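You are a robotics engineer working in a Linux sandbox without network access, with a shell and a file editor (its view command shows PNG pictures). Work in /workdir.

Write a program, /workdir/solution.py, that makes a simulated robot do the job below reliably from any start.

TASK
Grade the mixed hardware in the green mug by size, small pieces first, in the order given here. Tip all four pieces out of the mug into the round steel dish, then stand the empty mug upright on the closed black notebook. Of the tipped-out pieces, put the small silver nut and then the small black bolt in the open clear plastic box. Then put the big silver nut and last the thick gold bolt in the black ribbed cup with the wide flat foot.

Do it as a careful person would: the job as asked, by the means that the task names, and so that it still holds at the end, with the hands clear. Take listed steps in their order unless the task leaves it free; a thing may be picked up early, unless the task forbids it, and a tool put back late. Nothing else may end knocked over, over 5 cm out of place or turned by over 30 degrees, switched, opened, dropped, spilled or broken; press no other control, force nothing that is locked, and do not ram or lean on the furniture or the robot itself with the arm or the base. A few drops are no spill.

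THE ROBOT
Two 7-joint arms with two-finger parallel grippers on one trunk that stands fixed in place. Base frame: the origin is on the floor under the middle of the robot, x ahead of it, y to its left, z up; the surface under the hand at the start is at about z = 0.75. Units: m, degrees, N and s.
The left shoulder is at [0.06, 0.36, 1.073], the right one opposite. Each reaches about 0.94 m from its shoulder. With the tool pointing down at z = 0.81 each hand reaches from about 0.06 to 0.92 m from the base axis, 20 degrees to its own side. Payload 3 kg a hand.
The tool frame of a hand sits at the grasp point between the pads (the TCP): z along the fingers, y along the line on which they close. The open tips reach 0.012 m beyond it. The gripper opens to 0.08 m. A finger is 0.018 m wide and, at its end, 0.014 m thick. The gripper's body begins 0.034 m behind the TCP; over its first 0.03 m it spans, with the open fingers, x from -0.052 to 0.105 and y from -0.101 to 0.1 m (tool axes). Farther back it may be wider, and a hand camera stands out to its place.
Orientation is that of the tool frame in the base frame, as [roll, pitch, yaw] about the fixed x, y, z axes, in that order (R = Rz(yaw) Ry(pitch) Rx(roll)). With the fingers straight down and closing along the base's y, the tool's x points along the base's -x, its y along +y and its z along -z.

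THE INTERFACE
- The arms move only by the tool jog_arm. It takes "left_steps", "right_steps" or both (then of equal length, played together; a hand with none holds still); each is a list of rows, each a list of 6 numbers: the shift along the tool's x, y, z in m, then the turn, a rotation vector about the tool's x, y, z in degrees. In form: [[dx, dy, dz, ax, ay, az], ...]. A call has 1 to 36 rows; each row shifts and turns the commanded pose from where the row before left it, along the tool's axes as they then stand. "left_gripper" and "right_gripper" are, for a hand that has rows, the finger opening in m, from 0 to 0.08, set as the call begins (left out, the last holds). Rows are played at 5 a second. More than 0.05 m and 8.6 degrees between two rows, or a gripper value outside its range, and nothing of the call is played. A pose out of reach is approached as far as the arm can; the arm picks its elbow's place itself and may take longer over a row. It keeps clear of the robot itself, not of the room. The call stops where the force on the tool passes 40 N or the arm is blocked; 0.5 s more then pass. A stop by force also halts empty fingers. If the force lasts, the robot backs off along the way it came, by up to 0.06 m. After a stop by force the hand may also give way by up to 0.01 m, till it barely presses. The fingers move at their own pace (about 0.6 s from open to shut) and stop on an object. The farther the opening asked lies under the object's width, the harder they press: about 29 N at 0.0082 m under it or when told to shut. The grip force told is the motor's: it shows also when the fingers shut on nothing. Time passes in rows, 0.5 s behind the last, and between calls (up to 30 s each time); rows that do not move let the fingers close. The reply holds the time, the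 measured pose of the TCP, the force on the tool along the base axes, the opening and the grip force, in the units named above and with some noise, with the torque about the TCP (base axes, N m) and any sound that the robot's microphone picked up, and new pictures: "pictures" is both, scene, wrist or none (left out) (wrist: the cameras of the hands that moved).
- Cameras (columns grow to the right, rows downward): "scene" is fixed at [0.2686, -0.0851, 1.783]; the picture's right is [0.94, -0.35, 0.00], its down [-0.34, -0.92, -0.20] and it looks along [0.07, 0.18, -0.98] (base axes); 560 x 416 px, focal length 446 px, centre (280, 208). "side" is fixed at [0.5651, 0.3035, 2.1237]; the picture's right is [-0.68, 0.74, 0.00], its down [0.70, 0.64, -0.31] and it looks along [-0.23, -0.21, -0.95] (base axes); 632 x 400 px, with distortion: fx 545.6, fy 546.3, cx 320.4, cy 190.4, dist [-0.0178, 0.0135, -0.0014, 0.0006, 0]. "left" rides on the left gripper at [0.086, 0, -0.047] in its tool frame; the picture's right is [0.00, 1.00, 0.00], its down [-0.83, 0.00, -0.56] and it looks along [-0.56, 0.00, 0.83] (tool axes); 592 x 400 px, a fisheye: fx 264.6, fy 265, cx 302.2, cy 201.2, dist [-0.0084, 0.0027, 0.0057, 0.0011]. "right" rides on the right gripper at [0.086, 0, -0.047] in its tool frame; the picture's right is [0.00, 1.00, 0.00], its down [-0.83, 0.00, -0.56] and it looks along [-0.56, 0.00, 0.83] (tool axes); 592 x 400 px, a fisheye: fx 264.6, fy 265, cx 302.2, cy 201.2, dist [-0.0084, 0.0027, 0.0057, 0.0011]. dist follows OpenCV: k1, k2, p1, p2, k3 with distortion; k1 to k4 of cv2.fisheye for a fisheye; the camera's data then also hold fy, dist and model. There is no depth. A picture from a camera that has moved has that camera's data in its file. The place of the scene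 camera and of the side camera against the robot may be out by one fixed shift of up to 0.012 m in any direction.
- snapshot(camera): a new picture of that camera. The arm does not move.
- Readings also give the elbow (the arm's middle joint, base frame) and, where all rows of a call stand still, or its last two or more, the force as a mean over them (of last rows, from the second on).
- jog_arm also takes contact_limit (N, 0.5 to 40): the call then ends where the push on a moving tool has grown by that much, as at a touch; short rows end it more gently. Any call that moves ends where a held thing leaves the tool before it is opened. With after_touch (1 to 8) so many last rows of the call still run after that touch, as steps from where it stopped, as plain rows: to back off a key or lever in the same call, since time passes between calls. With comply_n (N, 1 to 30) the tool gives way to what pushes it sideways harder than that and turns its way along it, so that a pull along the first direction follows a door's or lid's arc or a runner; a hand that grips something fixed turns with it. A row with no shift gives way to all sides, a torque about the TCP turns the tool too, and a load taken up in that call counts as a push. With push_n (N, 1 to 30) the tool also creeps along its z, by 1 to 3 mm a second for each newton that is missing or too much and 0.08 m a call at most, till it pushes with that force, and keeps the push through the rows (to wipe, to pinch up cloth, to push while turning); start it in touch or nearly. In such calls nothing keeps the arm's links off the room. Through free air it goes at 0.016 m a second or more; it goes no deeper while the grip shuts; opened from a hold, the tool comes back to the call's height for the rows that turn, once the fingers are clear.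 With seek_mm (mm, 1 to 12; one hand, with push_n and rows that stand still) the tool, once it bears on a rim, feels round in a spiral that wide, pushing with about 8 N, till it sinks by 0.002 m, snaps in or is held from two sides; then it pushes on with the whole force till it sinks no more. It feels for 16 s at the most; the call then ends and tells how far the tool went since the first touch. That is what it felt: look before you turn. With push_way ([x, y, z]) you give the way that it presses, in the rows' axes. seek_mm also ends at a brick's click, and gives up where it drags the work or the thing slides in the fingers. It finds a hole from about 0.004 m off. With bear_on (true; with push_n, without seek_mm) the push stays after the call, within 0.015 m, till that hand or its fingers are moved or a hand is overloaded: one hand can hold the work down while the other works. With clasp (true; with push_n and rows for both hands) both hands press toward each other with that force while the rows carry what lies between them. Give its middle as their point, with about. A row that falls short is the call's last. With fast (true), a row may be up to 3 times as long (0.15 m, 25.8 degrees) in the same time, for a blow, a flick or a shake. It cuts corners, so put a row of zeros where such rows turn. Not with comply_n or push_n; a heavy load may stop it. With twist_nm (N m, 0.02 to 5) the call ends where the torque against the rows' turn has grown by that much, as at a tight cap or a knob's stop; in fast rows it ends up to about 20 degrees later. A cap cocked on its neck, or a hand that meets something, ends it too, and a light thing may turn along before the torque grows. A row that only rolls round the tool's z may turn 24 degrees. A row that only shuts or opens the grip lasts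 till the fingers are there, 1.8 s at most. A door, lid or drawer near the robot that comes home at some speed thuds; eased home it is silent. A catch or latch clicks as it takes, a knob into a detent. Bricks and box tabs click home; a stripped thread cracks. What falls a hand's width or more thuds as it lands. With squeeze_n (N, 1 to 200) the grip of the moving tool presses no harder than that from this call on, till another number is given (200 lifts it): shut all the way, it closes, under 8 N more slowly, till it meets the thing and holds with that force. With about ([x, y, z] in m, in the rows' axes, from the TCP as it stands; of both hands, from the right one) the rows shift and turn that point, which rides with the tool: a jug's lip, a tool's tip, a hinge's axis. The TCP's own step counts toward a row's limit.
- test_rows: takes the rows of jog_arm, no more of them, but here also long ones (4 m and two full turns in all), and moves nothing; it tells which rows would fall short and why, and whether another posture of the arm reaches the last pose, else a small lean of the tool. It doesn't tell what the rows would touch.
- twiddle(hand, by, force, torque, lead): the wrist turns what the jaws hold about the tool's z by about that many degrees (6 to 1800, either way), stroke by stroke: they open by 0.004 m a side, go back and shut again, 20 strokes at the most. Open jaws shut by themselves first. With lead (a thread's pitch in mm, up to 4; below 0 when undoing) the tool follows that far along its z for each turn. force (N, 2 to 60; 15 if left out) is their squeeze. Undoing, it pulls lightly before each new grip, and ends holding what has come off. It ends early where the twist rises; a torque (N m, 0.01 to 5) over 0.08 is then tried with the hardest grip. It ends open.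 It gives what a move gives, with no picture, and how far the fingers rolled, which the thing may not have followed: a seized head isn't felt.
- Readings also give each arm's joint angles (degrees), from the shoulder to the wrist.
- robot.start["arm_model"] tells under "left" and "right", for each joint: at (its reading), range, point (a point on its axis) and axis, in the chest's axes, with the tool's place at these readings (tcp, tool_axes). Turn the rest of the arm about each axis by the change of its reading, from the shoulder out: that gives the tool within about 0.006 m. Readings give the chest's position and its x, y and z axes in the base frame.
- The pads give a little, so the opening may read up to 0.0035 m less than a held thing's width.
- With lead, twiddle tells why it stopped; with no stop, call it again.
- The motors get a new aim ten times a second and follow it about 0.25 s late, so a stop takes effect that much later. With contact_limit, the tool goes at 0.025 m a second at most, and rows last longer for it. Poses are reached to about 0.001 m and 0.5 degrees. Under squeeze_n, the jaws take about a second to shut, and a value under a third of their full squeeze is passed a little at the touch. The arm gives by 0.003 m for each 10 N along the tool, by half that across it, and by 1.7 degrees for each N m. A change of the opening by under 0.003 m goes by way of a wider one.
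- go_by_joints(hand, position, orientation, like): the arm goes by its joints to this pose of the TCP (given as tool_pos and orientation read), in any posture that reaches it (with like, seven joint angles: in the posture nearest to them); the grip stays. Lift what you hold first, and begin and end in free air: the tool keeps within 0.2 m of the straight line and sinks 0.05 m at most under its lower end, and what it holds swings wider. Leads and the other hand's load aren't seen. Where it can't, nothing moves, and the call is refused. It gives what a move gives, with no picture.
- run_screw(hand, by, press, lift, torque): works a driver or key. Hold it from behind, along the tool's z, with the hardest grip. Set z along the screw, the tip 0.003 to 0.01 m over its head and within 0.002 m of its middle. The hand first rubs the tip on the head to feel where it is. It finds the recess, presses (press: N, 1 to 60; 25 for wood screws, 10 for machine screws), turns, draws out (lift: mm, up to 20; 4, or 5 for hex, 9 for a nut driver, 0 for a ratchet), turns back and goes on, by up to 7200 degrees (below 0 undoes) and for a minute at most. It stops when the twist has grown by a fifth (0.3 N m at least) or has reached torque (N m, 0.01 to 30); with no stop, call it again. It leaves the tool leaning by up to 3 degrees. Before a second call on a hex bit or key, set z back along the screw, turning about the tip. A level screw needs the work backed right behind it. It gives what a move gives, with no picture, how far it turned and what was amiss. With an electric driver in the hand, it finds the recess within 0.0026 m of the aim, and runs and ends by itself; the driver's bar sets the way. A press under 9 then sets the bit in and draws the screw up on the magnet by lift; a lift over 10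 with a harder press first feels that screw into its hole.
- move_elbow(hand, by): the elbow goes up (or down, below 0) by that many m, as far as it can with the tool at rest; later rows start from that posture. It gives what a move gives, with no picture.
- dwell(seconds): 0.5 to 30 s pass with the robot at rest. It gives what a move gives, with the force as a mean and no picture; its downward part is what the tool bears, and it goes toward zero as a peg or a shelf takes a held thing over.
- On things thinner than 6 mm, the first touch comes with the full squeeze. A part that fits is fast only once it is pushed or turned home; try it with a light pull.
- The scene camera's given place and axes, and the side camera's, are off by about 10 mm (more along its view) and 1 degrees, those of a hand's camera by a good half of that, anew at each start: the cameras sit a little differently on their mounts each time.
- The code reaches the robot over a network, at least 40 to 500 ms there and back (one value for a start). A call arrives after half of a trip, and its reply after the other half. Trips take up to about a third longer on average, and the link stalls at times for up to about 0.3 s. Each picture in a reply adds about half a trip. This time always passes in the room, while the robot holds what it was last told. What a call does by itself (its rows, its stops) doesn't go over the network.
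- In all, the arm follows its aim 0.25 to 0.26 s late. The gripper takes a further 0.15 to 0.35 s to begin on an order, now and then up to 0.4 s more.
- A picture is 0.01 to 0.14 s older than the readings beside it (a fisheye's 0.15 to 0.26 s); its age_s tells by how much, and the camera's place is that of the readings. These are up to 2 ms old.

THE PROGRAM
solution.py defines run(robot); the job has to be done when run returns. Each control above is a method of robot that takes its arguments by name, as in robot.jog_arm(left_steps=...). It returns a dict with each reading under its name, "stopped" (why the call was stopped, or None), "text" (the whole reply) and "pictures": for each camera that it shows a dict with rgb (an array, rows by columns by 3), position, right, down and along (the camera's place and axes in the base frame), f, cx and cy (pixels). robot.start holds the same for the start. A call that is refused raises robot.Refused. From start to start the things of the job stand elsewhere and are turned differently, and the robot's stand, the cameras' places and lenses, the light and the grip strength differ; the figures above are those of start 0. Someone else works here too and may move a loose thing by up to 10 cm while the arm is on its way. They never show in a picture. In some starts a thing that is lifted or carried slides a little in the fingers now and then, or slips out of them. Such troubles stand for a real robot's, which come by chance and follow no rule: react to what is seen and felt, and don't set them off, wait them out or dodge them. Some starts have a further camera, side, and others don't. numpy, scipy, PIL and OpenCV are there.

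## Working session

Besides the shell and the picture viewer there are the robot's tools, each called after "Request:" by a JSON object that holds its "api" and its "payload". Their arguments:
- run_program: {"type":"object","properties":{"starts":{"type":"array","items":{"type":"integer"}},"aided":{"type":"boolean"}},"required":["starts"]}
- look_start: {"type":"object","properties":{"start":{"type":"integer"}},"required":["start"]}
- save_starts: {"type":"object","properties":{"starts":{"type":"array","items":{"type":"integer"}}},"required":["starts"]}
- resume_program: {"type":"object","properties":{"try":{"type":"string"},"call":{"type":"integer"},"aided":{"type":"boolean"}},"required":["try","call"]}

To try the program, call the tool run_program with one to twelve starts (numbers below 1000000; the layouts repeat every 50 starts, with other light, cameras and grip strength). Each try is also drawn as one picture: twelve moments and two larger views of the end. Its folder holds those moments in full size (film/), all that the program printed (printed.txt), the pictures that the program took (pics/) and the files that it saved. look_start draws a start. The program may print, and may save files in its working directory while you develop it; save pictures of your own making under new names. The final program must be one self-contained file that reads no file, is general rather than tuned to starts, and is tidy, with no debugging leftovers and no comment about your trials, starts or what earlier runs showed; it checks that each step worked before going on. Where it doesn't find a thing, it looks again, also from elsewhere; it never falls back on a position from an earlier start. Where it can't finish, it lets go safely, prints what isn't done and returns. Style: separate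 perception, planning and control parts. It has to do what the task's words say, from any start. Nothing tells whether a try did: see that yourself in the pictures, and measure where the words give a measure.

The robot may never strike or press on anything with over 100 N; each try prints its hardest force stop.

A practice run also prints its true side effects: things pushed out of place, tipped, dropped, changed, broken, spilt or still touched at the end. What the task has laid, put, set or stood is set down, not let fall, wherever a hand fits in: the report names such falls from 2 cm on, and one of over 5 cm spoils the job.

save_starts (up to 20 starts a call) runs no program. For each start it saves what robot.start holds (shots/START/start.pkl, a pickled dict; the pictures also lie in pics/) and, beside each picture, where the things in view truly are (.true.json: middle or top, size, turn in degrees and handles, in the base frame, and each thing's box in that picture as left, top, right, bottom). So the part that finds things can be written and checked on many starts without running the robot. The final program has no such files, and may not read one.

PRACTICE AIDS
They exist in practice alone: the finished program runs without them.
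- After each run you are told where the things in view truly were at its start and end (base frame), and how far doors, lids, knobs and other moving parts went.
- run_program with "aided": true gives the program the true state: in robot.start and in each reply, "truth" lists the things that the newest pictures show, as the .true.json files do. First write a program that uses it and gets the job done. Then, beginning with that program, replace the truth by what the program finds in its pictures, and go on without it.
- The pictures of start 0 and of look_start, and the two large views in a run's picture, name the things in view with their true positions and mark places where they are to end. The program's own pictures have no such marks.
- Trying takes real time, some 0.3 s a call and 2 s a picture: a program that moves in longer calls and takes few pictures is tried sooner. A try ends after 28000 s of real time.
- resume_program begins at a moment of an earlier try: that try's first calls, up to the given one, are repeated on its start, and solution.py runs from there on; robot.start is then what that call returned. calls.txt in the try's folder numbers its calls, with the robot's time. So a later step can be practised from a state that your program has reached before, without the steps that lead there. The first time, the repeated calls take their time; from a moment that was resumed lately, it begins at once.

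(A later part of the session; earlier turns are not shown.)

```bash
cd /workdir && cat src/p7_job.py
```

```text
# ======================================================================================
# The job
# ======================================================================================

ORDER = ((SMALL_NUT, BOX), (BLACK_BOLT, BOX), (BIG_NUT, CUP), (GOLD_BOLT, CUP))
# Place, yaw and pitch of the left camera while it surveys the table; the right one mirrors it.
SURVEY = (((0.36, 0.22, 1.17), 0, 18), ((0.42, 0.36, 1.02), -55, 10), ((0.36, 0.30, 1.00), 0, -5),
          ((0.44, 0.28, 1.00), 55, 30), ((0.45, 0.28, 1.02), 0, 45), ((0.62, 0.16, 1.03), 0, 12))
WORK_AREA = (0.6, 0.05), 0.5
SEARCH_GRID = list(itertools.product((0.34, 0.53, 0.72), (-0.34, -0.17, 0.0, 0.17, 0.34)))
MOVED_BY = 0.125        # how far to search for a thing that someone may have moved


class Bench:
    """The two hands and what is known of the things on the table."""

    def __init__(self, robot):
        self.left, self.right = Hand(robot, "left"), Hand(robot, "right")
        self.table = 0.75
        self.things = {}
        self.doubted = None     # the place of a thing that the last check has not borne out

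    def others(self, shape=None):
        return [thing for thing in self.things.values() if thing.shape is not shape]

    def survey(self):
        """Calibrates both cameras and finds the things."""
        hands = self.left, self.right
        views = [[hand.view() for hand in hands]]
        for (x, y, z), yaw, pitch in SURVEY:
            views.append(look_with_both(hands, [camera_pose((x, y, z), yaw, pitch),
                                                camera_pose((x, -y - 0.05, z), -yaw, pitch)]))
        levels = []
        for hand, own in zip(hands, zip(*views)):
            hand.mount, level = calibrate(own, self.table)
            levels.append(level)
        self.table = float(np.mean(levels))
        overview = [view for pair in views[:2] + views[-3:] for view in pair]
        for shape in (MUG, DISH, NOTEBOOK, BOX, CUP):
            thing = find_thing(overview, shape, at(WORK_AREA[0], self.table), WORK_AREA[1], self.others())
            if thing:
                self.things[shape] = thing

    def travel(self, hand, goal, **options):
        """Takes a hand over everything to a pose."""
        level = self.table + 0.1 if apart(hand.pose[0], goal[0]) > 0.12 else 0.0
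        hand.move(plan_transfer(hand.reach, hand.pose, goal, level, self.others()), **options)

    def park(self, hand):
        """Takes a hand out of the other's way."""
        place = np.array([0.4, 0.5 * np.sign(hand.reach.shoulder[1]), 1.1])
        if apart(hand.pose[0], place) > 0.02:
            self.travel(hand, (place, downward(hand.reach.bearing(place))))

    def look_down(self, hand, target, tips, yaw, offset, **options):
        """A view of a point from nearly overhead; None if the hand cannot get there."""
        pose = plan_vantage(hand.reach, target, target - offset * heading(yaw), tips, yaw, self.others())
        if pose is None:
            return None
        self.travel(hand, pose, rest=3, picture=True, **options)
        return hand.view()

    def support(self, point):
        """The height of the surface under a point."""
        return max([self.table] + [thing.floor[2] for thing in self.others(MUG) if thing.holds(point)])

    def recognise(self, view, shape, spot, reach, lookalikes=()):
        """Looks for a thing around a spot; the mug may stand on another thing."""
        if shape is not MUG:
            taken = [thing for thing in self.others(shape) if thing.shape is not MUG]
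            return find_thing([view], shape, at(spot, self.table), reach, [*taken, *lookalikes])
        levels = [self.table] + [base.floor[2] for base in self.others()
                                 if base.shape in (NOTEBOOK, DISH) and base.holds(at(spot, 0), -reach)]
        found = [find_thing([view], shape, at(spot, level), reach, lookalikes) for level in levels]
        found = [mug for mug in found if mug and abs(self.support(mug.foot) - mug.foot[2]) < 0.004]
        return max(found, key=lambda mug: mug.score, default=None)

    def home_in(self, hand, shape, spot, higher, lookalikes, **options):
        """Looks at a spot and follows what shows there till it is right below; gives it with the view."""
        for rise in (higher, 0.0, 0.0):
            target = at(spot, self.table + shape.top.z)
            view = self.look_down(hand, target, target[2] + 0.06 + rise, hand.reach.easy_way(spot), 0.05, **options)
            thing = view and self.recognise(view, shape, spot, MOVED_BY + rise, lookalikes)
            if not thing:
                break
            if apart(thing.foot, spot) < 0.02 and not rise:
                return thing, view
            spot = thing.foot
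        return None, None

    def is_genuine(self, hand, thing, view):
        """Whether views from two sides bear out a find: from above alone, other things may look the same."""
        top = thing.foot + thing.shape.top.z * UP
        sides = [self.look_down(hand, top, top[2] + 0.06, hand.reach.easy_way(top) + off, 0.09) for off in (60, -60)]
        return find_thing([view, *filter(None, sides)], thing.shape, thing.foot, 0.025) is not None

    def locate(self, hand, shape, **options):
        """Finds a thing from right above it: where it was last, or else by a search; gives it with the view."""
        known, lookalikes = self.things.get(shape), []
        near = known.foot if known else WORK_AREA[0]
        spots = [(near, 0.0)] if known else []
        spots += [(spot, 0.1) for spot in [near, *sorted(SEARCH_GRID, key=lambda spot: apart(spot, near))]]
        for spot, higher in spots:
            thing, view = self.home_in(hand, shape, spot, higher, lookalikes, **options)
            if not thing:
                continue
            if known and apart(thing.foot, near) < 0.02 or self.is_genuine(hand, thing, view):
                self.things[shape] = thing
                return thing, view
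            lookalikes.append(thing)
        raise Unfinished(f"the {shape.name} is nowhere to be seen")

    def confirm(self, view, shape):
        """Checks with a last view that a thing still stands where the plan has it, unless a thorough
        look has just cleared the same doubt."""
        thing, doubted, self.doubted = self.things.get(shape), self.doubted, None
        if thing and (doubted is None or apart(doubted, thing.foot) > 0.004) and not is_there(view, thing):
            self.doubted = thing.foot
            raise Setback(f"the {shape.name} has moved")


def persist(attempt, hand, tries, failure):
    """Repeats an attempt until it tells of success."""
    for _ in range(tries):
        try:
            if attempt():
                return
        except Setback as setback:
            print(f"{failure}: {setback}; trying again")
            if isinstance(setback, Unreached):
                hand.unwind()
    raise Unfinished(failure)


class MugWork:
    """Emptying the mug and standing it on the notebook, with the right hand."""

    def __init__(self, bench):
        self.bench, self.hand = bench, bench.right
        self.poured = False

    def take(self):
        """Pinches the mug's wall and lifts it."""
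        bench, hand = self.bench, self.hand
        if MUG not in bench.things:                     # it has slipped, and should stand below the hand
            below = hand.pose[0] + hand.pose[1] @ MUG_HOLD[0]
            bench.things[MUG] = Thing(MUG, at(below, bench.support(below)), 0.0, 0.0)
            hand.move([hand.raised(max(bench.table + 0.18 - hand.pose[0][2], 0.02))])
        mug, view = bench.locate(hand, MUG, opening=FULL_OPEN)
        path = plan_mug_grip(hand.reach, mug, handle_side([view], mug))
        if path is None:
            raise Unfinished("the mug is out of reach")
        above, on_rim = path
        if not mug_is_there(hand.look([(above[0] + 0.03 * UP, above[1]), above], opening=0.036), mug):
            raise Setback("the mug has moved")
        if hand.feel(on_rim, 0.0, limit=4.0) > 0.004 or not hand.shut(200, 0.003, 0.011):
            hand.open(0.036)
            hand.move([hand.raised(0.05)], step=0.02)
            raise Setback("the fingers have missed the mug's wall")
        del bench.things[MUG]
        hand.move([hand.raised(0.06)], step=0.015)

    def glance(self, shape):
        """Carries the mug up to a thing and finds that thing anew; gives it, and how the mug sits."""
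        bench, hand = self.bench, self.hand
        spot = bench.things[shape].foot
        for shift in np.array([(0, 0), (0, 0), (0.05, 0), (-0.05, 0), (0, 0.05), (0, -0.05)]):
            path = plan_glance(hand.reach, spot + at(shift, 0), 45, bench.table + 0.18)
            if path is None:
                continue
            view = hand.look(path, step=0.035, swing=7.0)
            thing = bench.recognise(view, shape, spot, MOVED_BY)
            if thing and apart(thing.foot, spot) < 0.025:
                bench.things[shape] = thing
                return thing, mug_in_hand(view, MUG_HOLD)
            spot = thing.foot if thing else spot
        raise Unfinished(f"the {shape.name} is not to be seen within reach")

    def pour(self):
        if not self.hand.held:
            self.take()
        dish, hold = self.glance(DISH)
        path = plan_pour(self.hand.reach, hold, dish)
        if path is None:
            raise Unfinished("the dish is out of reach")
        descent, swirl, emptying, ascent = path
        self.hand.move(descent, step=0.02, swing=6.0)
        self.hand.move(swirl)
        self.hand.move(emptying, swing=3.0, rest=1)
        self.poured = True
        self.hand.move(ascent, step=0.03, swing=7.0)

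    def set_down(self, hold, foot):
        """Lowers the mug until it stands, and lets go."""
        hand = self.hand
        path = plan_stand(hand.reach, hold, foot)
        if path is None:
            raise Unfinished("the place for the mug is out of reach")
        hand.move(path, step=0.025, swing=7.0, rest=1)
        if not 0.003 < hand.feel(hand.raised(-0.022), 0.022, 0.003, 4.0):
            hand.move([hand.raised(0.05)], step=0.02)
            raise Setback("the mug has found nothing to stand on")
        hand.open(0.03)
        self.bench.things[MUG] = Thing(MUG, foot, 0.0, 0.0)
        hand.move([hand.raised(0.05)], step=0.02)

    def stand(self):
        """Stands the mug on the notebook and tells whether it is seen there, upright and empty."""
        if not self.hand.held:
            self.take()
        notebook, hold = self.glance(NOTEBOOK)
        self.set_down(hold, notebook.floor)
        mug, view = self.bench.locate(self.hand, MUG, opening=FULL_OPEN)
        self.poured = mug_is_empty(view, mug)
        return self.poured and notebook.holds(mug.foot, MUG.base.corner)

    def attempt(self):
        if not self.poured:
            self.pour()
        return self.stand()

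    def run(self):
        for shape in (MUG, DISH, NOTEBOOK):
            if shape not in self.bench.things:
                self.bench.locate(self.hand, shape)
        persist(self.attempt, self.hand, 8, "the mug does not stand empty on the notebook")
        self.bench.park(self.hand)

    def let_go(self):
        """Stands a mug that is still held on the notebook."""
        if self.hand.held:
            self.set_down(MUG_HOLD, self.bench.things[NOTEBOOK].floor)


class Grading:
    """Moving the pieces from the dish to their vessels, with the left hand."""

    def __init__(self, bench):
        self.bench, self.hand = bench, bench.left
        self.loose = [kind for kind, _ in ORDER]
        self.graded = {BOX: {}, CUP: {}}
        self.failed = []        # grasps that have come to nothing, as (place, yaw)
        self.shifted = []       # the kinds that have been moved to make room, in turn
        self.dragged = []       # those of them that were dragged
        self.variation = itertools.cycle((0, 18, -18))      # of the yaws from which a site is seen
        self.grasp = None
        self.fallen = None      # where the piece at hand was last known to be, if not in the dish

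    def inspect(self, site, kinds, count=5):
        """Finds pieces on a site, with views from all round; gives the site as it now stands, too."""
        bench, hand = self.bench, self.hand
        for _ in range(3):
            middle = hand.reach.bearing(site.foot) + hand.reach.easy_yaw + next(self.variation)
            yaws = middle + np.linspace(-1, 1, count) * min(115, 40 * (count - 1))
            if wrap(azimuth(hand.pose[1][:, 1]) - 90, middle) > middle:
                yaws = yaws[::-1]
            tips = max(site.floor[2] + (0.065 if site.shape is PATCH else 0.045), site.rim[2] + 0.015)
            offset = min(0.05, site.shape.top.half_y + 0.012)
            views = [bench.look_down(hand, site.floor, tips, yaw, offset, opening=FULL_OPEN) for yaw in yaws]
            views = [view for view in views if view]
            if len(views) < 2:
                break
            if site.shape is PATCH:
                return site, find_pieces(views, kinds, site)
            seen = find_again(views, site)
            if seen:
                bench.things[site.shape] = seen
                return seen, find_pieces(views, kinds, seen)
            site, _ = bench.locate(hand, site.shape)
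        raise Setback(f"the {site.shape.name} cannot be seen well")

    def plan(self, site, piece, pieces):
        """A grasp for a piece; None if it is covered, or is to be laid flat first."""
        neighbours = [other for other in pieces.values() if other is not piece]
        too_tall = piece.kind is GOLD_BOLT and piece.stands and site.shape is DISH
        if too_tall and self.dragged.count(piece.kind) < 3 or any(covers(other, piece) for other in neighbours):
            return None
        floor = max(site.floor[2], piece.bottom - 0.005)
        return plan_grasp(self.hand.reach, piece, floor, neighbours, self.bench.others(), self.failed)

    def pick(self, site, grasp):
        bench, hand = self.bench, self.hand
        place, axes = grasp.pose
        above = at(place, max(grasp.clear + 0.004, site.rim[2] + TIP + 0.006)), axes
        bench.travel(hand, above, opening=grasp.opening, rest=3, picture=True)
        bench.confirm(hand.view(), site.shape)
        hand.move([(at(place, grasp.clear), axes)], step=0.005, rest=1, contact_limit=3.0)
        self.failed.append((place + TIP * axes[:, 2], azimuth(axes[:, 1]) - 90))
        short = hand.feel(grasp.pose, 0.012)
        if hand.reply["stopped"] and short < 0.002:
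            hand.move([hand.raised(SKIM)])
        if short > 0.002 or not hand.shut(SQUEEZE, 0.5 * grasp.kind.narrowest, grasp.width + 0.002):
            hand.open(grasp.opening)
            hand.move([above], step=0.015)
            raise Setback(f"the fingers have missed the {grasp.kind.name}")
        self.grasp = grasp
        hand.move([above], step=0.012)
        self.failed = []

    def put(self, vessel, inside):
        """Sets the held piece down in a vessel."""
        bench, hand = self.bench, self.hand
        opening = max(hand.held, self.grasp.kind.narrowest) + 0.004
        pose = plan_release(hand.reach, self.grasp, opening, vessel, inside, bench.others())
        if pose is None:
            raise Unfinished(f"the hand finds no way into the {vessel.shape.name}")
        above = at(pose[0], max(pose[0][2], vessel.rim[2] + TIP) + 0.018), pose[1]
        bench.travel(hand, above, rest=3, picture=True)
        bench.confirm(hand.view(), vessel.shape)
        if hand.feel(pose, 0.006, 0.003) > 0.008 and hand.pose[0][2] > vessel.rim[2] + TIP - 0.003:
            hand.move([above], step=0.015)
            raise Setback(f"the hand has met the {vessel.shape.name}")
        hand.open(opening)
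        hand.move([above], step=0.012)

    def drag(self, dish, piece, pieces):
        """Draws a piece into the open with the shut finger tips."""
        bench, hand = self.bench, self.hand
        neighbours = [other for other in pieces.values() if other is not piece]
        plan = plan_drag(hand.reach, piece, neighbours, bench.others(), dish.floor)
        if plan is None:
            raise Setback(f"the {piece.kind.name} is out of reach")
        (place, axes), shift = plan
        above = at(place, max(place[2], dish.rim[2] + TIP) + 0.008), axes
        bench.travel(hand, above, opening=0.0, rest=3, picture=True)
        bench.confirm(hand.view(), DISH)
        hand.feel((place - 0.004 * UP, axes), 0.01, limit=2.0)
        hand.play(STILL * 3 + rows_through(hand.pose, [(hand.pose[0] + shift, axes)], 0.003), push_n=3)
        hand.move([(at(hand.pose[0], above[0][2]), axes)], step=0.015)

    def make_room(self, dish, kind, pieces):
        """Moves the piece that is most in the way of this kind, or that piece itself."""
        target = pieces.get(kind)

        def merit(piece):
            nearness = -200 * gap_between(piece, target) + 3 * covers(piece, target) if target and piece is not target else 0
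            return nearness + 100 * piece.middle[2] - 1.5 * self.shifted.count(piece.kind) - (piece is target)

        near = [piece for piece in pieces.values() if target is None or gap_between(piece, target) < 0.02]
        near = sorted(near, key=merit, reverse=True)
        if not near:
            raise Setback("the dish looks empty")
        for piece in near:
            grasp = self.shifted.count(piece.kind) < (3 if target else 1) and self.plan(dish, piece, pieces)
            if grasp and grasp.cost < 2 * GOOD_GRASP:
                self.shifted.append(piece.kind)
                self.pick(dish, grasp)
                if piece is not target or not grasp.firm:
                    self.put(dish, list(pieces.values()))
                return
        self.shifted.append(near[0].kind)
        self.dragged.append(near[0].kind)
        self.drag(dish, near[0], pieces)

    def search(self, kind):
        """Looks for a fallen piece around where it fell and back along its way; gives the site where it
        shows best and what is seen there."""
        bench, spot = self.bench, self.fallen
        sites = [bench.things[shape] for shape in (DISH, BOX, CUP)]
        way_back = np.linspace(spot, sites[0].foot, 2 + int(apart(spot, sites[0].foot) / 0.1))
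        for patch in [*way_back[:-1], *(spot + 0.1 * heading(np.arange(0, 360, 60)))]:
            if not any(site.holds(patch, 0.02) for site in sites):
                sites.append(Thing(PATCH, at(patch, bench.support(patch)), 0.0, 0.0))
        sites.sort(key=lambda site: (not site.holds(spot), site.shape is not DISH, apart(site.foot, spot)))
        finds = []
        for site in sites:
            kinds = self.loose if site.shape is DISH else [kind, *self.graded.get(site.shape, ())]
            try:
                site, pieces = self.inspect(site, kinds)
            except Setback:
                continue
            if kind in pieces:
                finds.append((site, pieces))
                if pieces[kind].score > kind.enough + 0.1:
                    break
        if not finds:
            raise Unfinished(f"the {kind.name} is nowhere to be seen")
        return max(finds, key=lambda find: find[1][kind].score)

    def fetch(self, kind, shape):
        """Takes a step towards holding the piece; tells whether it is found in its vessel instead."""
        if self.fallen is None:
            site, pieces = self.inspect(self.bench.things[DISH], self.loose)
        else:
            site, pieces = self.search(kind)
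            self.fallen = None if site.shape is DISH else pieces[kind].middle
        if site.shape is shape and lies_deep(pieces[kind], site):
            self.graded[shape] = pieces
            return True
        grasp = kind in pieces and self.plan(site, pieces[kind], pieces)
        if grasp and (grasp.firm and grasp.cost < GOOD_GRASP or site.shape is not DISH):
            self.pick(site, grasp)
        elif site.shape is not DISH:
            raise Unfinished(f"the {kind.name} cannot be gripped where it lies")
        elif kind not in pieces and len(self.shifted) > len(pieces):
            self.fallen = site.floor
        else:
            self.make_room(site, kind, pieces)
        return False

    def deliver(self, kind, shape):
        """Puts the held piece in its vessel and tells whether it is seen there."""
        before = self.bench.things.get(shape)
        vessel, _ = self.bench.locate(self.hand, shape)
        inside = list(self.graded[shape].values()) if before and apart(before.foot, vessel.foot) < 0.01 else []
        self.put(vessel, inside)
        self.fallen = vessel.floor
        vessel, pieces = self.inspect(vessel, [kind, *self.graded[shape]], 3)
        if kind not in pieces or not lies_deep(pieces[kind], vessel):
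            return False
        self.graded[shape].update(pieces)
        return True

    def attempt(self, kind, shape):
        try:
            if self.hand.held and self.grasp.kind is not kind:
                self.put(self.bench.locate(self.hand, DISH)[0], [])
            if not self.hand.held and self.fetch(kind, shape):
                return True
            return bool(self.hand.held) and self.deliver(kind, shape)
        except Slipped:
            if self.grasp.kind is kind:
                self.fallen = self.hand.pose[0]
            raise

    def run(self, kind, shape):
        self.shifted, self.dragged, self.fallen = [], [], None
        persist(lambda: self.attempt(kind, shape), self.hand, 16, f"the {kind.name} is not in the {shape.name}")
        self.loose.remove(kind)

    def let_go(self):
        """Puts a piece that is still held back in the dish."""
        if self.hand.held:
            self.put(self.bench.locate(self.hand, DISH)[0], [])


def run(robot):
    bench = Bench(robot)
    mug_work, grading = MugWork(bench), Grading(bench)
    steps = [("tip the pieces into the dish and stand the mug on the notebook", mug_work.run)]
    steps += [(f"put the {kind.name} in the {shape.name}", functools.partial(grading.run, kind, shape))
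              for kind, shape in ORDER]
    try:
        bench.survey()
        bench.park(bench.left)
        while steps:
            steps[0][1]()
            steps.pop(0)
    except (Unfinished, Setback, robot.Refused) as trouble:
        print(f"Stopped: {trouble}. Not done: " + "; ".join(name for name, _ in steps) + ".")
    for work in (mug_work, grading):
        try:
            work.let_go()
            bench.park(work.hand)
        except (Unfinished, Setback, robot.Refused) as trouble:
            print(f"The {work.hand.side} hand is not clear: {trouble}.")
```

```bash
cd /workdir && cut -c1-220 runs/022_start77/log.txt | head -120
```

```text
  0   0.0 LAYOUT 27 {'after survey green mug': [[-0.02, 0.095]], 'after survey steel dish': [[0.05, -0.08]], 'after survey black notebook': [[0.0, 0.1]], 'after survey clear box': [[0.1, 0.0]], 'after survey black cup': 
  1   2.0   . l jog 6  [ 425.5  220.  1098.7] w79.6 f [ 0.  -0.2 -0.4] q [ 16 -18   2 131   6  84  16] PIC 
  1   2.0   . r jog 6  [ 429.9 -270.2 1100.1] w80.2 f [-0.3 -0.3  0.5] q [  6 -19   5 132   5  85  10] PIC 
  2   5.3   . l jog 10  [464.3 296.  957.8] w79.6 f [0.2 0.5 0. ] q [ 16 -10  -5 147 -10  51 -37] PIC 
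  2   5.3   . r jog 10  [ 463.  -348.   957.7] w80.2 f [-0.1 -0.2 -0.9] q [  8 -11  -3 149 -11  50 -43] PIC 
  3   8.8   . l jog 11  [451.3 301.5 961.3] w79.6 f [-0.2 -0.3  1.4] q [  9 -18  -1 158  -2  36  10] PIC 
  3   8.8   . r jog 11  [ 448.2 -349.7  960.7] w80.2 f [0.2 0.2 0. ] q [  2 -20   0 159   0  35   2] PIC 
  4  12.6   . l jog 12  [469.8 321.5 917.2] w79.6 f [-0.5 -0.1  0.1] q [  5   2  -8 140  27  60  33] PIC 
  4  12.6   . r jog 12  [ 470.3 -371.2  915.9] w80.2 f [0.2 0.  0.4] q [ -4   3  -6 139  24  62  29] PIC 
  5  16.1   . l jog 11  [477.3 280.7 925.3] w79.6 f [-0.4 -0.3 -0.6] q [  9  18  -1 117   6  90   6] PIC 
  5  16.1   . r jog 11  [ 475.9 -330.3  924.6] w80.2 f [-0.3 -1.  -0.6] q [  2  17   1 118   2  89   2] PIC 
  6  19.2   . l jog 9  [692.6 158.8 968.5] w79.6 f [-0.6 -0.2 -0.7] q [16 33  1 85  3 74 16] PIC 
  6  19.2   . r jog 9  [ 695.1 -211.3  968.6] w80.2 f [-0.1  0.6  0.4] q [ 9 31  4 88  1 73 13] PIC 
  6  19.2 calib [  3.9  -0.3 -11.7 -18.5  -1.4 -12.2] 750.0889494966508
  6  19.2 calib [-5.6  9.7  2.8  0.6  1.7 -2.7] 750.0362183104756
  6  19.2 find green mug 10 r0.50 z750 0.75 at [ 350.8 -177.2] err [0.8 1.8]
  6  19.2 find steel dish 10 r0.50 z750 0.52 at [324.  -36.4] err [-0.   1.6]
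  6  19.2 find black notebook 10 r0.50 z750 0.73 at [592.4 -60.8] err [ 4.4 -0.8]
  6  19.2 find clear box 10 r0.50 z750 0.47 at [357.2 232. ] err [-2.8 -2. ]
  6  19.2 find black cup 10 r0.50 z750 1.03 at [727.2 203.2] err [ 0.2 -0.8]
  6  19.2 FAULT after survey green mug [-0.02, 0.095]
  6  19.2 FAULT after survey steel dish [0.05, -0.08]
  6  19.2 FAULT after survey black notebook [0.0, 0.1]
  6  19.2 FAULT after survey clear box [0.1, 0.0]
  6  19.2 FAULT after survey black cup [0.08, -0.06]
  7  54.1   . l jog 18  [ 401.2  500.8 1098.8] w79.6 f [ 0.2 -0.8 -0.9] q [ -2 -35 -18 147 -11  67   9]  
  8  58.9   . r jog 19 {'right_gripper': 0.08} [339.4 -58.4 913.6] w80.2 f [ 0.1  0.8 -0.3] q [ 24  -4  24 147  -3  46 -17] PIC 
  8  58.9 find green mug 1 r0.12 z750 0.27 at [322.4 -69.4] err [-27.6 109.6]
  8  58.9 find green mug 1 r0.12 z764 0.24 at [318.4 -74.6] err [-31.6 104.4]
  8  58.9 handle 288.0
  9  63.4   . r jog 16 {'right_gripper': 0.036} [339.9 -43.7 883.9] w35.4 f [-0.7 -0.4 -0.5] q [  26    7   10  143   47   55 -144] PIC 
  9  63.4 silhouette -1.00 [-12.  12.   0.]
  9  63.4 PRINT the mug does not stand empty on the notebook: the mug has moved; trying again
 10  68.0   . r jog 17 {'right_gripper': 0.08} [328.3 -49.6 916.5] w79.7 f [-0.1  0.4  0.2] q [ 23  -4  28 147  -2  46 -19] PIC 
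 10  68.0 find green mug 1 r0.12 z750 0.31 at [319.6 -67. ] err [-30.4 112. ]
 10  68.0 find green mug 1 r0.12 z764 0.26 at [315.2 -69.8] err [-34.8 109.2]
 11  70.9   . r jog 8 {'right_gripper': 0.08} [ 327.6  -49.6 1014.9] w79.7 f [-0.1  0.1 -0.4] q [ 24 -16  26 142   4  62 -24] PIC 
 11  70.9 find green mug 1 r0.23 z750 0.23 at [ 347.6 -178.2] err [-2.4  0.8]
 11  70.9 find green mug 1 r0.23 z764 NONE
 11  70.9 find green mug 1 r0.23 z763 NONE
 12  74.2   . r jog 9 {'right_gripper': 0.08} [ 347.6   25.8 1018.4] w79.7 f [0.1 0.2 0.9] q [ 25  -3  30 128  -2  64 -19] PIC 
 12  74.2 find green mug 1 r0.23 z750 NONE
 12  74.2 find green mug 1 r0.23 z764 NONE
 12  74.2 find green mug 1 r0.23 z763 NONE
 13  77.8   . r jog 11 {'right_gripper': 0.08} [ 354.8 -149.6 1017.9] w79.7 f [ 0.  -0.3 -0.3] q [ 18 -25  19 150   4  63 -24] PIC 
 13  77.8 find green mug 1 r0.23 z750 0.28 at [ 350.4 -178. ] err [0.4 1. ]
 13  77.8 find green mug 1 r0.23 z764 NONE
 13  77.8 find green mug 1 r0.23 z763 NONE
 14  82.2   . r jog 15 {'right_gripper': 0.08} [ 540.2   24.2 1017.3] w79.7 f [ 0.5 -0.1 -0.1] q [ 22  21  20  98 -11  72 -14] PIC 
 14  82.2 find green mug 1 r0.23 z750 NONE
 14  82.2 find green mug 1 r0.23 z764 0.26 at [380.8 -30. ] err [ 30.8 149. ]
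 14  82.2 find green mug 1 r0.23 z763 0.26 at [380.4 -30. ] err [ 30.4 149. ]
 15  85.9   . r jog 11 {'right_gripper': 0.08} [ 550.9 -150.6 1018. ] w79.7 f [0.2 0.  0.3] q [ 10   6  14 118  -5  66 -17] PIC 
 15  85.9 find green mug 1 r0.23 z750 0.34 at [ 351.2 -178.8] err [1.2 0.2]
 15  85.9 find green mug 1 r0.23 z764 0.32 at [ 359.2 -182.8] err [ 9.2 -3.8]
 15  85.9 find green mug 1 r0.23 z763 0.32 at [ 359.2 -182.8] err [ 9.2 -3.8]
 16  89.7   . r jog 11 {'right_gripper': 0.08} [ 373.8 -163.3  916.8] w79.7 f [ 0.9 -0.6  0.1] q [ 14 -11  20 154   1  45 -21] PIC 
 16  89.7 find green mug 1 r0.12 z750 0.36 at [ 350.4 -177.6] err [0.4 1.4]
 16  89.7 find green mug 1 r0.12 z764 0.25 at [ 350.  -186.8] err [ 0.  -7.8]
 17  94.9   . r jog 19 {'right_gripper': 0.08} [ 341.8  197.7 1018. ] w79.7 f [0.5 0.  0. ] q [ 37  25  32  95 -16  74 -11] PIC 
 17  94.9 find green mug 1 r0.23 z750 NONE
 17  94.9 find green mug 1 r0.23 z764 NONE
 17  94.9 find green mug 1 r0.23 z763 NONE
 18 100.8   . r jog 23 {'right_gripper': 0.08} [ 364.7 -327.1 1015. ] w79.7 f [-0.1 -0.1  1.1] q [  2 -35   6 159   0  65 -20] PIC 
 18 100.8 find green mug 1 r0.23 z750 0.62 at [ 350.8 -176.8] err [0.8 2.2]
 18 100.8 find green mug 1 r0.23 z764 0.56 at [ 348.4 -190.8] err [ -1.6 -11.8]
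 19 107.3   . r jog 25 {'right_gripper': 0.08} [ 545.5  196.  1013.9] w79.7 f [ 0.5 -0.5 -1. ] q [ 37  46  22  60 -19  83 -14] PIC 
 19 107.3 find green mug 1 r0.23 z750 0.22 at [534.8 274. ] err [184.8 453. ]
 19 107.3 find green mug 1 r0.23 z763 0.24 at [571.2 283.2] err [221.2 462.2]
 20 110.9   . r jog 11 {'right_gripper': 0.08} [551.2 317.3 918.7] w79.7 f [0.8 0.7 0.5] q [ 43  57  19  60 -26  47  -9] PIC 
 20 110.9 find green mug 1 r0.12 z750 NONE
 21 117.6   . r jog 27 {'right_gripper': 0.08} [ 556.7 -329.5 1017.2] w79.7 f [ 0.5 -1.5 -0.9] q [ -3   0   8 125  -4  65 -19] PIC 
 21 117.6 find green mug 1 r0.23 z750 0.76 at [ 351.2 -177.2] err [1.2 1.8]
 21 117.6 find green mug 1 r0.23 z764 0.72 at [ 358.8 -190.8] err [  8.8 -11.8]
 22 122.8   . r jog 19 {'right_gripper': 0.08} [ 749.4   28.  1017.3] w79.7 f [-0.4  0.8 -0.9] q [ 21  46  15  62 -16  66 -14] PIC 
 22 122.8 find green mug 1 r0.23 z750 NONE
 22 122.8 find green mug 1 r0.23 z763 NONE
 23 126.8   . r jog 13 {'right_gripper': 0.08} [ 740.4 -154.2 1016.8] w79.7 f [-0.3  0.8 -0.5] q [ 10  40  12  66 -11  84 -17] PIC 
 23 126.8 find green mug 1 r0.23 z750 NONE
 23 126.8 find green mug 1 r0.23 z763 NONE
 24 132.7   . r jog 29 {'right_gripper': 0.08} [ 384.2  332.3 1017.7] w79.7 f [ 0.4 -0.1  0.6] q [ 49  47  27  61 -20  75 -11] PIC 
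 25 134.4   . r jog 3  [ 384.3  332.1 1017.8] w79.7 f [-0.5 -0.2  0.3] q [ 49  47  28  61 -20  75 -11]  
 26 135.8   . r jog 2  [ 419.7  279.3 1019.6] w79.7 f [ 0.7 -0.1  0. ] q [ 43  46  28  61 -15  83 -12]  
 26 135.8 PRINT the mug does not stand empty on the notebook: the arm has fallen short; trying again
 27 136.9   . r jog 1  [ 419.3  279.6 1019.4] w79.7 f [ 1.  -0.1  0.2] q [ 44  46  28  61 -16  83 -12]  
 28 140.5   . r go_ 0  [265.5   5.6 999.7] w79.7 f [0.6 0.4 0.5] q [ 34 -18  26 148  10  49  -8]  
 29 143.3   . r jog 9 {'right_gripper': 0.08} [328.4 -49.6 916.9] w79.7 f [-0.3  0.4  0.2] q [ 28  -4  22 147  -2  46 -19] PIC 
 29 143.3 find green mug 1 r0.12 z750 0.32 at [320.4 -67.4] err [-29.6 111.6]
 29 143.3 find green mug 1 r0.12 z764 0.27 at [316. -71.] err [-34. 108.]
 29 143.3 handle 288.0
 30 147.7   . r jog 15 {'right_gripper': 0.036} [338.2 -40.2 883.7] w36.3 f [-0.7  0.2  0.4] q [  30    7    7  143   48   55 -143] PIC 
 30 147.7 silhouette -1.00 [-12.  12.   0.]
 30 147.7 PRINT the mug does not stand empty on the notebook: the mug has moved; trying again
 31 152.3   . r jog 17 {'right_gripper': 0.08} [324.1 -47.9 917.7] w79.6 f [ 0.2  0.2 -1.2] q [ 26  -5  26 147  -2  46 -18] PIC 
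 31 152.3 find green mug 1 r0.12 z750 0.31 at [318.8 -66.6] err [-31.2 112.4]
 31 152.3 find green mug 1 r0.12 z764 0.26 at [313.6 -69.8] err [-36.4 109.2]
 31 152.3 handle 282.0
 32 156.7   . r jog 15 {'right_gripper': 0.036} [342.7 -39.2 868.4] w35.3 f [-0.1 -0.8  0.6] q [  27    9   10  144   52   51 -143] PIC 
 32 156.7 silhouette -1.00 [-12.  12.   0.]
 32 156.7 PRINT the mug does not stand empty on the notebook: the mug has moved; trying again
 33 161.3   . r jog 17 {'right_gripper': 0.08} [327.6 -41.2 918.1] w79.6 f [-0.8  0.5 -0.5] q [ 27  -4  24 146  -3  46 -18] PIC 
 33 161.3 find green mug 1 r0.12 z750 0.34 at [320.  -64.2] err [-30.  114.8]
 33 161.3 find green mug 1 r0.12 z764 0.26 at [315.6 -66.6] err [-34.4 112.4]
 33 161.3 handle 276.0
 34 165.4   . r jog 14 {'right_gripper': 0.036} [348.  -40.2 869.5] w36.3 f [ 0.4 -0.1  0.1] q [  28    8    9  145   57   48 -142] PIC 
 34 165.4 silhouette -1.00 [-12.  12.   0.]
 34 165.4 PRINT the mug does not stand empty on the notebook: the mug has moved; trying again
 35 169.8   . r jog 16 {'right_gripper': 0.08} [328.3 -38.5 917.7] w79.9 f [-0.7  0.4 -0.3] q [ 28  -3  23 146  -3  46 -18] PIC 
 35 169.8 find green mug 1 r0.12 z750 0.36 at [320.  -63.8] err [-30.  115.2]
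 35 169.8 find green mug 1 r0.12 z764 0.25 at [315.6 -65.4] err [-34.4 113.6]
 35 169.8 handle 276.0
 36 173.9   . r jog 14 {'right_gripper': 0.036} [348.4 -40.  869.7] w36.3 f [ 0.3 -0.6  0.2] q [  28    8    9  145   57   48 -141] PIC 
 36 173.9 silhouette -1.00 [-12.  12.   0.]
 36 173.9 PRINT the mug does not stand empty on the notebook: the mug has moved; trying again
 37 178.3   . r jog 16 {'right_gripper': 0.08} [328.  -39.4 918. ] w79.6 f [ 0.3  0.  -0.2] q [ 28  -3  23 146  -3  46 -18] PIC 
 37 178.3 find green mug 1 r0.12 z750 0.36 at [320.  -63.4] err [-30.  115.6]
 37 178.3 find green mug 1 r0.12 z764 0.26 at [315.6 -65.8] err [-34.4 113.2]
 37 178.3 handle 279.0
 38 182.4   . r jog 14 {'right_gripper': 0.036} [345.3 -39.1 870.1] w35.7 f [-0.1  0.   0.6] q [  27    8   10  144   55   49 -142] PIC 
 38 182.4 silhouette -1.00 [-12.  12.   0.]
```

```bash
cd /workdir && cat src/p0_base.py src/p1_view.py src/p3_things.py
```

```text
"""Tip the hardware out of the mug, stand the mug on the notebook and grade the pieces by size."""
import functools
import itertools
import operator
from dataclasses import dataclass

import cv2
import numpy as np
from scipy.optimize import least_squares
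from scipy.spatial.transform import Rotation

# ======================================================================================
# Geometry
# ======================================================================================

X, Y, UP = np.eye(3)
TIP = 0.012                                  # the finger tips lie this far beyond the TCP
PALM = 0.034                                 # and the palm this far behind it
PAD_HALF = 0.009                             # half the width of a finger
FINGER = 0.014                               # its thickness at the tip
FULL_OPEN = 0.08
CAMERA = np.array([0.086, 0.0, -0.047])      # the hand camera, in the tool frame


def unit(v):
    v = np.asarray(v, float)
    return v / np.maximum(np.linalg.norm(v, axis=-1, keepdims=True), 1e-12)


def turn(axis, degrees):
    return Rotation.from_rotvec(np.multiply.outer(degrees, axis), degrees=True).as_matrix()


def heading(degrees):
    a = np.radians(degrees)
    return np.stack([np.cos(a), np.sin(a), np.zeros_like(a)], -1)


def azimuth(v):
    return np.degrees(np.arctan2(v[1], v[0]))


def wrap(degrees, middle=0.0, period=360.0):
    """The equivalent angle that is nearest to middle."""
    return (degrees - middle + period / 2) % period + middle - period / 2


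def at(point, z):
    return np.array([point[0], point[1], z])


def apart(a, b):
    """Distance on the plan."""
    return float(np.hypot(a[0] - b[0], a[1] - b[1]))


def downward(yaw=0.0, pitch=0.0):
    """Fingers down with the camera behind them along yaw; pitch swings the camera up."""
    return turn(UP, yaw) @ turn(Y, pitch) @ np.diag([-1.0, 1.0, -1.0])


def camera_pose(eye, yaw, pitch):
    """The tool pose that puts the hand camera at eye."""
    axes = downward(yaw, pitch)
    return np.asarray(eye) - axes @ CAMERA, axes


# ======================================================================================
# Perception: pictures
# ======================================================================================

def blur(image, sigma):
    return cv2.GaussianBlur(image, (0, 0), sigma)


def disc(radius):
    return cv2.getStructuringElement(cv2.MORPH_ELLIPSE, (2 * int(radius) + 1,) * 2)


def fill_hull(image, pixels, value):
    cv2.fillConvexPoly(image, cv2.convexHull(np.round(pixels).astype(np.int32)), value)


def lookup(image, pixels, mode=cv2.INTER_LINEAR):
    """The image's values at a 2-D array of pixels; zero outside."""
    return cv2.remap(image, np.ascontiguousarray(pixels, np.float32), None, mode)


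def tool_pose(reply, side):
    return (np.array(reply[side + "_tool_pos"]),
            Rotation.from_euler("xyz", reply[side + "_orientation"], degrees=True).as_matrix())


class View:
    """A picture of a hand's fisheye camera, with the place that it was taken from."""

    def __init__(self, reply, side, mount=np.zeros(6)):
        picture = reply["pictures"][side]
        self.rgb = picture["rgb"]
        self.focal = np.array([picture["f"], picture["fy"]])
        self.middle = np.array([picture["cx"], picture["cy"]])
        self.lens = np.r_[picture["dist"][::-1], 1.0]
        self.given_eye = np.array(picture["position"])
        self.given_axes = Rotation.from_matrix(
            np.c_[picture["right"], picture["down"], picture["along"]]).as_matrix()
        self.tool = tool_pose(reply, side)
        self.opening = reply[side + "_width"]
        self.remount(mount)

    def remount(self, mount):
        """Applies the camera's error on its mount: a shift and a rotation vector."""
        self.eye = self.given_eye + self.given_axes @ mount[:3]
        self.axes = self.given_axes @ Rotation.from_rotvec(mount[3:6]).as_matrix()
        rows, columns = np.indices(self.rgb.shape[:2])
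        clear = (np.hypot(columns - self.middle[0], rows - self.middle[1]) < 280).astype(np.uint8)
        clear[:2] = 0
        outline = [(-0.003, 0.015), (0.017, 0.015), (0.032, -0.02), (0.032, -PALM), (-0.003, -PALM)]
        for sign in (-1, 1):
            finger = [(x, sign * (self.opening / 2 + y), z) for x in (-0.013, 0.013) for y, z in outline]
            fill_hull(clear, self.project(self.tool[0] + finger @ self.tool[1].T), 0)
        palm = self.project(self.tool[0] + self.tool[1] @ [0.022, 0.0, -PALM])
        clear[rows > palm[1] - 8 - 0.0006 * (columns - palm[0]) ** 2] = 0
        self.clear = clear

    def project(self, points):
        local = (np.asarray(points) - self.eye) @ self.axes
        radius = np.hypot(local[..., 0], local[..., 1]) + 1e-12
        angle = np.minimum(np.arctan2(radius, local[..., 2]), 1.5)
        scale = angle * np.polyval(self.lens, angle * angle) / radius
        return local[..., :2] * scale[..., None] * self.focal + self.middle


class Sheet:
    """A view redrawn as a map of a level square: rows run along y, columns along x."""

    def __init__(self, view, middle, half, pitch):
        self.eye, self.pitch = view.eye, pitch
        self.corner = np.asarray(middle) - [half, half, 0.0]
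        rows, columns = np.indices((int(round(2 * half / pitch)) + 1,) * 2)
        self.points = self.corner + pitch * np.dstack([columns, rows, 0 * rows])
        pixels = view.project(self.points)
        self.rgb = np.maximum(lookup(view.rgb.astype(np.float32), pixels, cv2.INTER_CUBIC), 0)
        self.log = np.log(self.rgb + 6)
        self.clear = lookup(view.clear, pixels, cv2.INTER_NEAREST)
        reach = np.linalg.norm(self.points - self.eye, axis=-1)
        self.grain = reach * reach / abs(self.eye[2] - self.corner[2]) / view.focal[0]

    def pixel(self, points):
        """Where points of any height appear on the map."""
        ray = points - self.eye
        on_plane = self.eye[:2] + ray[..., :2] * ((self.corner[2] - self.eye[2]) / ray[..., 2:])
        return (on_plane - self.corner[:2]) / self.pitch

    def edges(self, faint, sigma=1.0):
        """Sharp edges as (cos, sin) of twice their direction; contrast counts up to about faint."""
        smooth = blur(self.log, sigma)
        gy, gx = np.gradient(smooth, axis=(0, 1))
        xx, yy, xy = (gx * gx).mean(2), (gy * gy).mean(2), (gx * gy).mean(2)
        strength = np.sqrt(xx + yy) + 1e-6
        around = blur(strength, 2.5 * sigma)
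        field = np.dstack([yy - xx, -2 * xy]) / (strength * (around + faint * 0.25 / sigma))[..., None]
        field -= blur(field, 3.5 * sigma)
        return field * cv2.erode(self.clear, disc(3 * sigma))[..., None]


# ======================================================================================
# Perception: mug, dish, notebook, box and cup
# ======================================================================================

@dataclass(frozen=True)
class Outline:
    """A level rectangle with round corners (or a circle), at a height over the thing's foot."""
    z: float
    half_x: float
    half_y: float
    corner: float

    def distance(self, points):
        """Signed distance on the plan: below zero inside."""
        q = np.abs(points[..., :2]) - [self.half_x - self.corner, self.half_y - self.corner]
        return np.linalg.norm(np.maximum(q, 0), axis=-1) + np.minimum(q.max(-1), 0) - self.corner

    def points(self, count):
        ways = heading(np.arange(0.01, 360, 7.5))
        loop = np.sign(ways) * [self.half_x - self.corner, self.half_y - self.corner, 0] + self.corner * ways
        loop = np.vstack([loop, loop[:1]]) + self.z * UP
        run = np.r_[0, np.cumsum(np.linalg.norm(np.diff(loop, axis=0), axis=1))]
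        return np.stack([np.interp(np.arange(count) * run[-1] / count, run, column) for column in loop.T], 1)


def circle(z, radius):
    return Outline(z, radius, radius, radius)


@dataclass(frozen=True)
class Shape:
    """How a thing looks and what room it takes."""
    name: str
    top: Outline
    base: Outline
    tint: str
    weights: tuple      # of the cues: top edge, base edge, step of the tint at the top, tint in the base
    enough: float       # the least score that counts as seen
    walls: tuple        # outlines from the floor's edge up over the rim

    def skin(self):
        """Points on its walls and rim."""
        loops = [wall.points(150) for wall in self.walls]
        return np.vstack([np.linspace(low, high, 2 + int(np.linalg.norm(high - low, axis=1).max() / 0.004)).reshape(-1, 3)
                          for low, high in zip(loops, loops[1:])])


MUG = Shape("green mug", circle(0.095, 0.0378), circle(0.03, 0.039), "green", (0.7, 0.0, 0.0, 0.6), 0.22,
            (circle(0.006, 0.032), circle(0.095, 0.035), circle(0.095, 0.04), circle(0.088, 0.078)))
DISH = Shape("steel dish", circle(0.0425, 0.074), circle(0.0135, 0.0625), "dim", (0.8, 0.5, 0.3, 0.1), 0.24,
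             (circle(0.0135, 0.061), circle(0.042, 0.071), circle(0.042, 0.075)))
NOTEBOOK = Shape("black notebook", Outline(0.012, 0.076, 0.105, 0.004), Outline(0.012, 0.07, 0.1, 0.004),
                 "black", (0.3, 0.0, 0.4, 0.5), 0.42,
                 (Outline(0.013, 0.072, 0.1, 0.004), Outline(0.013, 0.079, 0.106, 0.004)))
BOX = Shape("clear box", Outline(0.058, 0.081, 0.045, 0.022), Outline(0.002, 0.068, 0.032, 0.014),
            "pale", (0.5, 0.3, 0.9, 0.1), 0.3,
            (Outline(0.003, 0.063, 0.028, 0.012), Outline(0.061, 0.074, 0.039, 0.017), Outline(0.061, 0.081, 0.045, 0.022)))
CUP = Shape("black cup", circle(0.024, 0.028), circle(0.003, 0.035), "black", (0.5, 0.5, 0.0, 0.4), 0.78,
            (circle(0.003, 0.025), circle(0.024, 0.025), circle(0.024, 0.029)))
PATCH = Shape("table", circle(0.0, 0.075), circle(0.0, 0.075), "", (), 0.0, (circle(0.0, 0.07),))


@dataclass
class Thing:
    shape: Shape
    foot: np.ndarray
    yaw: float
    score: float

    @property
    def rim(self):
        return self.foot + max(wall.z for wall in self.shape.walls) * UP

    @property
    def floor(self):
        return self.foot + self.shape.walls[0].z * UP

    def distance(self, points, outline):
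        return outline.distance((points - self.foot) @ turn(UP, self.yaw))

    def holds(self, point, margin=0.0):
        return self.distance(point, self.shape.top) < -margin

    def cloud(self):
        return self.foot + self.shape.skin @ turn(UP, self.yaw).T


@functools.lru_cache(maxsize=32)
def tint_map(view, tint):
    """How green, black, dim or pale each pixel is beside the wood, which fills most of a picture."""
    log = np.log(blur(view.rgb.astype(np.float32), 1.0) + 6)
    seen = log[view.clear > 0][::7]
    woody = seen[seen.mean(1) > np.percentile(seen.mean(1), 55)]
    red, green, blue = np.moveaxis(log - np.median(woody, 0), 2, 0)
    if tint == "green":
        return np.clip((green - np.maximum(red, blue)) / 0.3 - 0.5, 0, 1)
    if tint == "black":
        return np.clip(-green / 0.4 - 2.0, 0, 1) * (green - red < 0.6)
    if tint == "dim":
        return np.clip(-green / 0.7, 0, 1) * (green > -1.5)
    return np.clip((blue - red + 0.05) / 0.17, 0, 1.3) * (green > -0.6) * (blue - red < 0.35)


def level_cues(views, shape, middle, span, pitch):
    """Edges and tint on the levels of the shape's two outlines, averaged over the views."""
    cues = np.zeros((2, 2 * span + 1, 2 * span + 1, 4), np.float32)
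    for view in views:
        sheet = Sheet(view, middle + shape.top.z * UP, span * pitch, pitch)
        weight = (sheet.clear / (1 + (sheet.grain / 0.0018) ** 4)).astype(np.float32)
        pixels = view.project(sheet.points)
        if shape is not MUG:
            weight *= 1 - cv2.dilate(lookup(tint_map(view, "green"), pixels), disc(0.003 / pitch))
        tint = lookup(tint_map(view, shape.tint), pixels)
        layer = np.dstack([sheet.edges(0.1, 1.2), tint, np.ones_like(tint)]) * weight[..., None]
        cues[0] += layer
        cues[1] += lookup(layer, sheet.pixel(sheet.points + (shape.base.z - shape.top.z) * UP))
    return cues / (cues[..., 3:] + 0.2)


def match_shape(views, shape, middle, reach, pitch, yaws, taken=()):
    """The place within reach of middle, on its level, where the shape's outlines and tint fit best."""
    size = int((np.hypot(shape.top.half_x, shape.top.half_y) + 0.01) / pitch)
    span = int(reach / pitch) + size
    grid = pitch * np.dstack(np.meshgrid(np.arange(-span, span + 1), np.arange(-span, span + 1), 0))
    stencil = grid[span - size:span + size + 1, span - size:span + size + 1]
    top, base = level_cues(views, shape, middle, span, pitch)
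    free = np.ones(grid.shape[:2], bool)
    for thing in taken:
        free &= thing.distance(middle + grid, thing.shape.top) > 0.02

    def mean(image, where):
        return cv2.filter2D(image, -1, where / np.abs(where).sum())

    def edge(cue, distance):
        band = np.exp(-0.5 * (distance / (0.6 * pitch)) ** 2)
        normal = 2 * np.arctan2(*np.gradient(distance))
        return -sum(cv2.filter2D(cue[..., i], -1, band * wave(normal) / band.sum())
                    for i, wave in enumerate((np.cos, np.sin)))

    best = Thing(shape, middle, 0.0, -1.0)
    for yaw in yaws:
        above, below = (outline.distance(stencil @ turn(UP, yaw)) for outline in (shape.top, shape.base))
        inner, outer = np.abs(above + 0.0035) < 0.0035, np.abs(above - 0.0035) < 0.0035
        seen = [mean(top[..., 3], band) for band in (inner, outer)]
        step = (mean(top[..., 2], inner) / (seen[0] + 0.01) - mean(top[..., 2], outer) / (seen[1] + 0.01)) * seen[1]
        cues = edge(top, above), edge(base, below), step, mean(base[..., 2], below < 0)
        score = sum(weight * cue for weight, cue in zip(shape.weights, cues)) * free
        _, peak, _, (u, v) = cv2.minMaxLoc(score[size:-size, size:-size])
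        if peak > best.score:
            best = Thing(shape, middle + grid[v + size, u + size], yaw, peak)
    return best


def best_match(views, shape, middle, reach, yaws, enough, taken=()):
    """Matches a shape first coarsely and then finely; None if it fits too poorly."""
    round_ = shape.top.corner == shape.top.half_x
    rough = match_shape(views, shape, middle, reach, 0.002, [0.0] if round_ else yaws, taken)
    if rough.score < enough:
        return None
    fine = match_shape(views, shape, rough.foot, 0.005, 0.0008, [0.0] if round_ else rough.yaw + np.arange(-6, 6.1, 2.0))
    fine.score = rough.score
    return fine


def find_thing(views, shape, middle, reach, taken=()):
    """Finds a thing whose foot is level with middle and within reach of it; None if unseen."""
    return best_match(views, shape, middle, reach, np.arange(0, 180, 7.5), shape.enough, taken)


def find_again(views, thing):
    """A known thing as fresh views show it; None if it no longer stands there."""
    seen = best_match(views, thing.shape, thing.foot, 0.025, [thing.yaw], 0.4 * thing.shape.enough)
    return seen if seen and apart(seen.foot, thing.foot) < 0.012 else None


def is_there(view, thing):
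    """Whether a single low view bears out the place of a thing."""
    return match_shape([view], thing.shape, thing.foot, 0.004, 0.002, [thing.yaw]).score > 0.6 * thing.shape.enough


def handle_side(views, mug):
    """The azimuth at which the handle stands out from the mug."""
    angles = np.arange(0, 360, 3.0)
    loop = np.array([(0.052, 0.081), (0.060, 0.081), (0.067, 0.075), (0.072, 0.066), (0.073, 0.055)])
    points = mug.foot + heading(angles)[:, None] * loop[:, :1] + loop[:, 1:] * UP
    body = np.vstack([at(mug.foot, z) + 0.041 * heading(angles) for z in (mug.foot[2], mug.rim[2])])
    votes = 0.0
    for view in views:
        green = (tint_map(view, "green") - 0.3) * view.clear
        fill_hull(green, view.project(body), 0)
        votes = votes + lookup(green, view.project(points)).mean(1)
    return angles[np.argmax(sum(np.roll(votes, k) for k in range(-2, 3)))]


def best_silhouette(view, poses):
    """Which of these poses of the mug covers the picture's green best, and how well."""
    green = (tint_map(view, "green") - 0.5) * view.clear
    ring = MUG.base.corner * heading(np.arange(0, 360, 10.0))
    body = np.vstack([ring - 0.002 * UP, ring - 0.083 * UP, 0.87 * ring - MUG.top.z * UP])
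    fits = []
    for rim, axes in poses:
        cover = np.zeros_like(view.clear)
        fill_hull(cover, view.project(rim + body @ axes.T), 1)
        inside = green[(cover & view.clear) > 0]
        fits.append((inside.sum(), inside.sum() / (0.5 * inside.size + 1)))
    best = int(np.argmax([total for total, _ in fits]))
    return best, fits[best][1]


def mug_in_hand(view, hold):
    """The held mug's pose in the tool frame: it may have pivoted or slid between the pads."""
    holds = [(turn(Y, pivot) @ (hold[0] - slide * hold[1][:, 2]), turn(Y, pivot) @ hold[1])
             for pivot in np.arange(-40, 41, 2.0) for slide in np.arange(-4, 9, 2) / 1000]
    place, axes = view.tool
    best, share = best_silhouette(view, [(place + axes @ rim, axes @ own) for rim, own in holds])
    return holds[best] if share > 0.6 else hold


def mug_is_there(view, mug):
    """Whether a view from the side shows the mug where it is known to stand."""
    shifts = 0.002 * np.array([(x, y, 0) for x in range(-6, 7) for y in range(-6, 7)])
    best, share = best_silhouette(view, [(mug.rim + shift, np.eye(3)) for shift in shifts])
    return share > 0.6 and np.linalg.norm(shifts[best]) < 0.008
```

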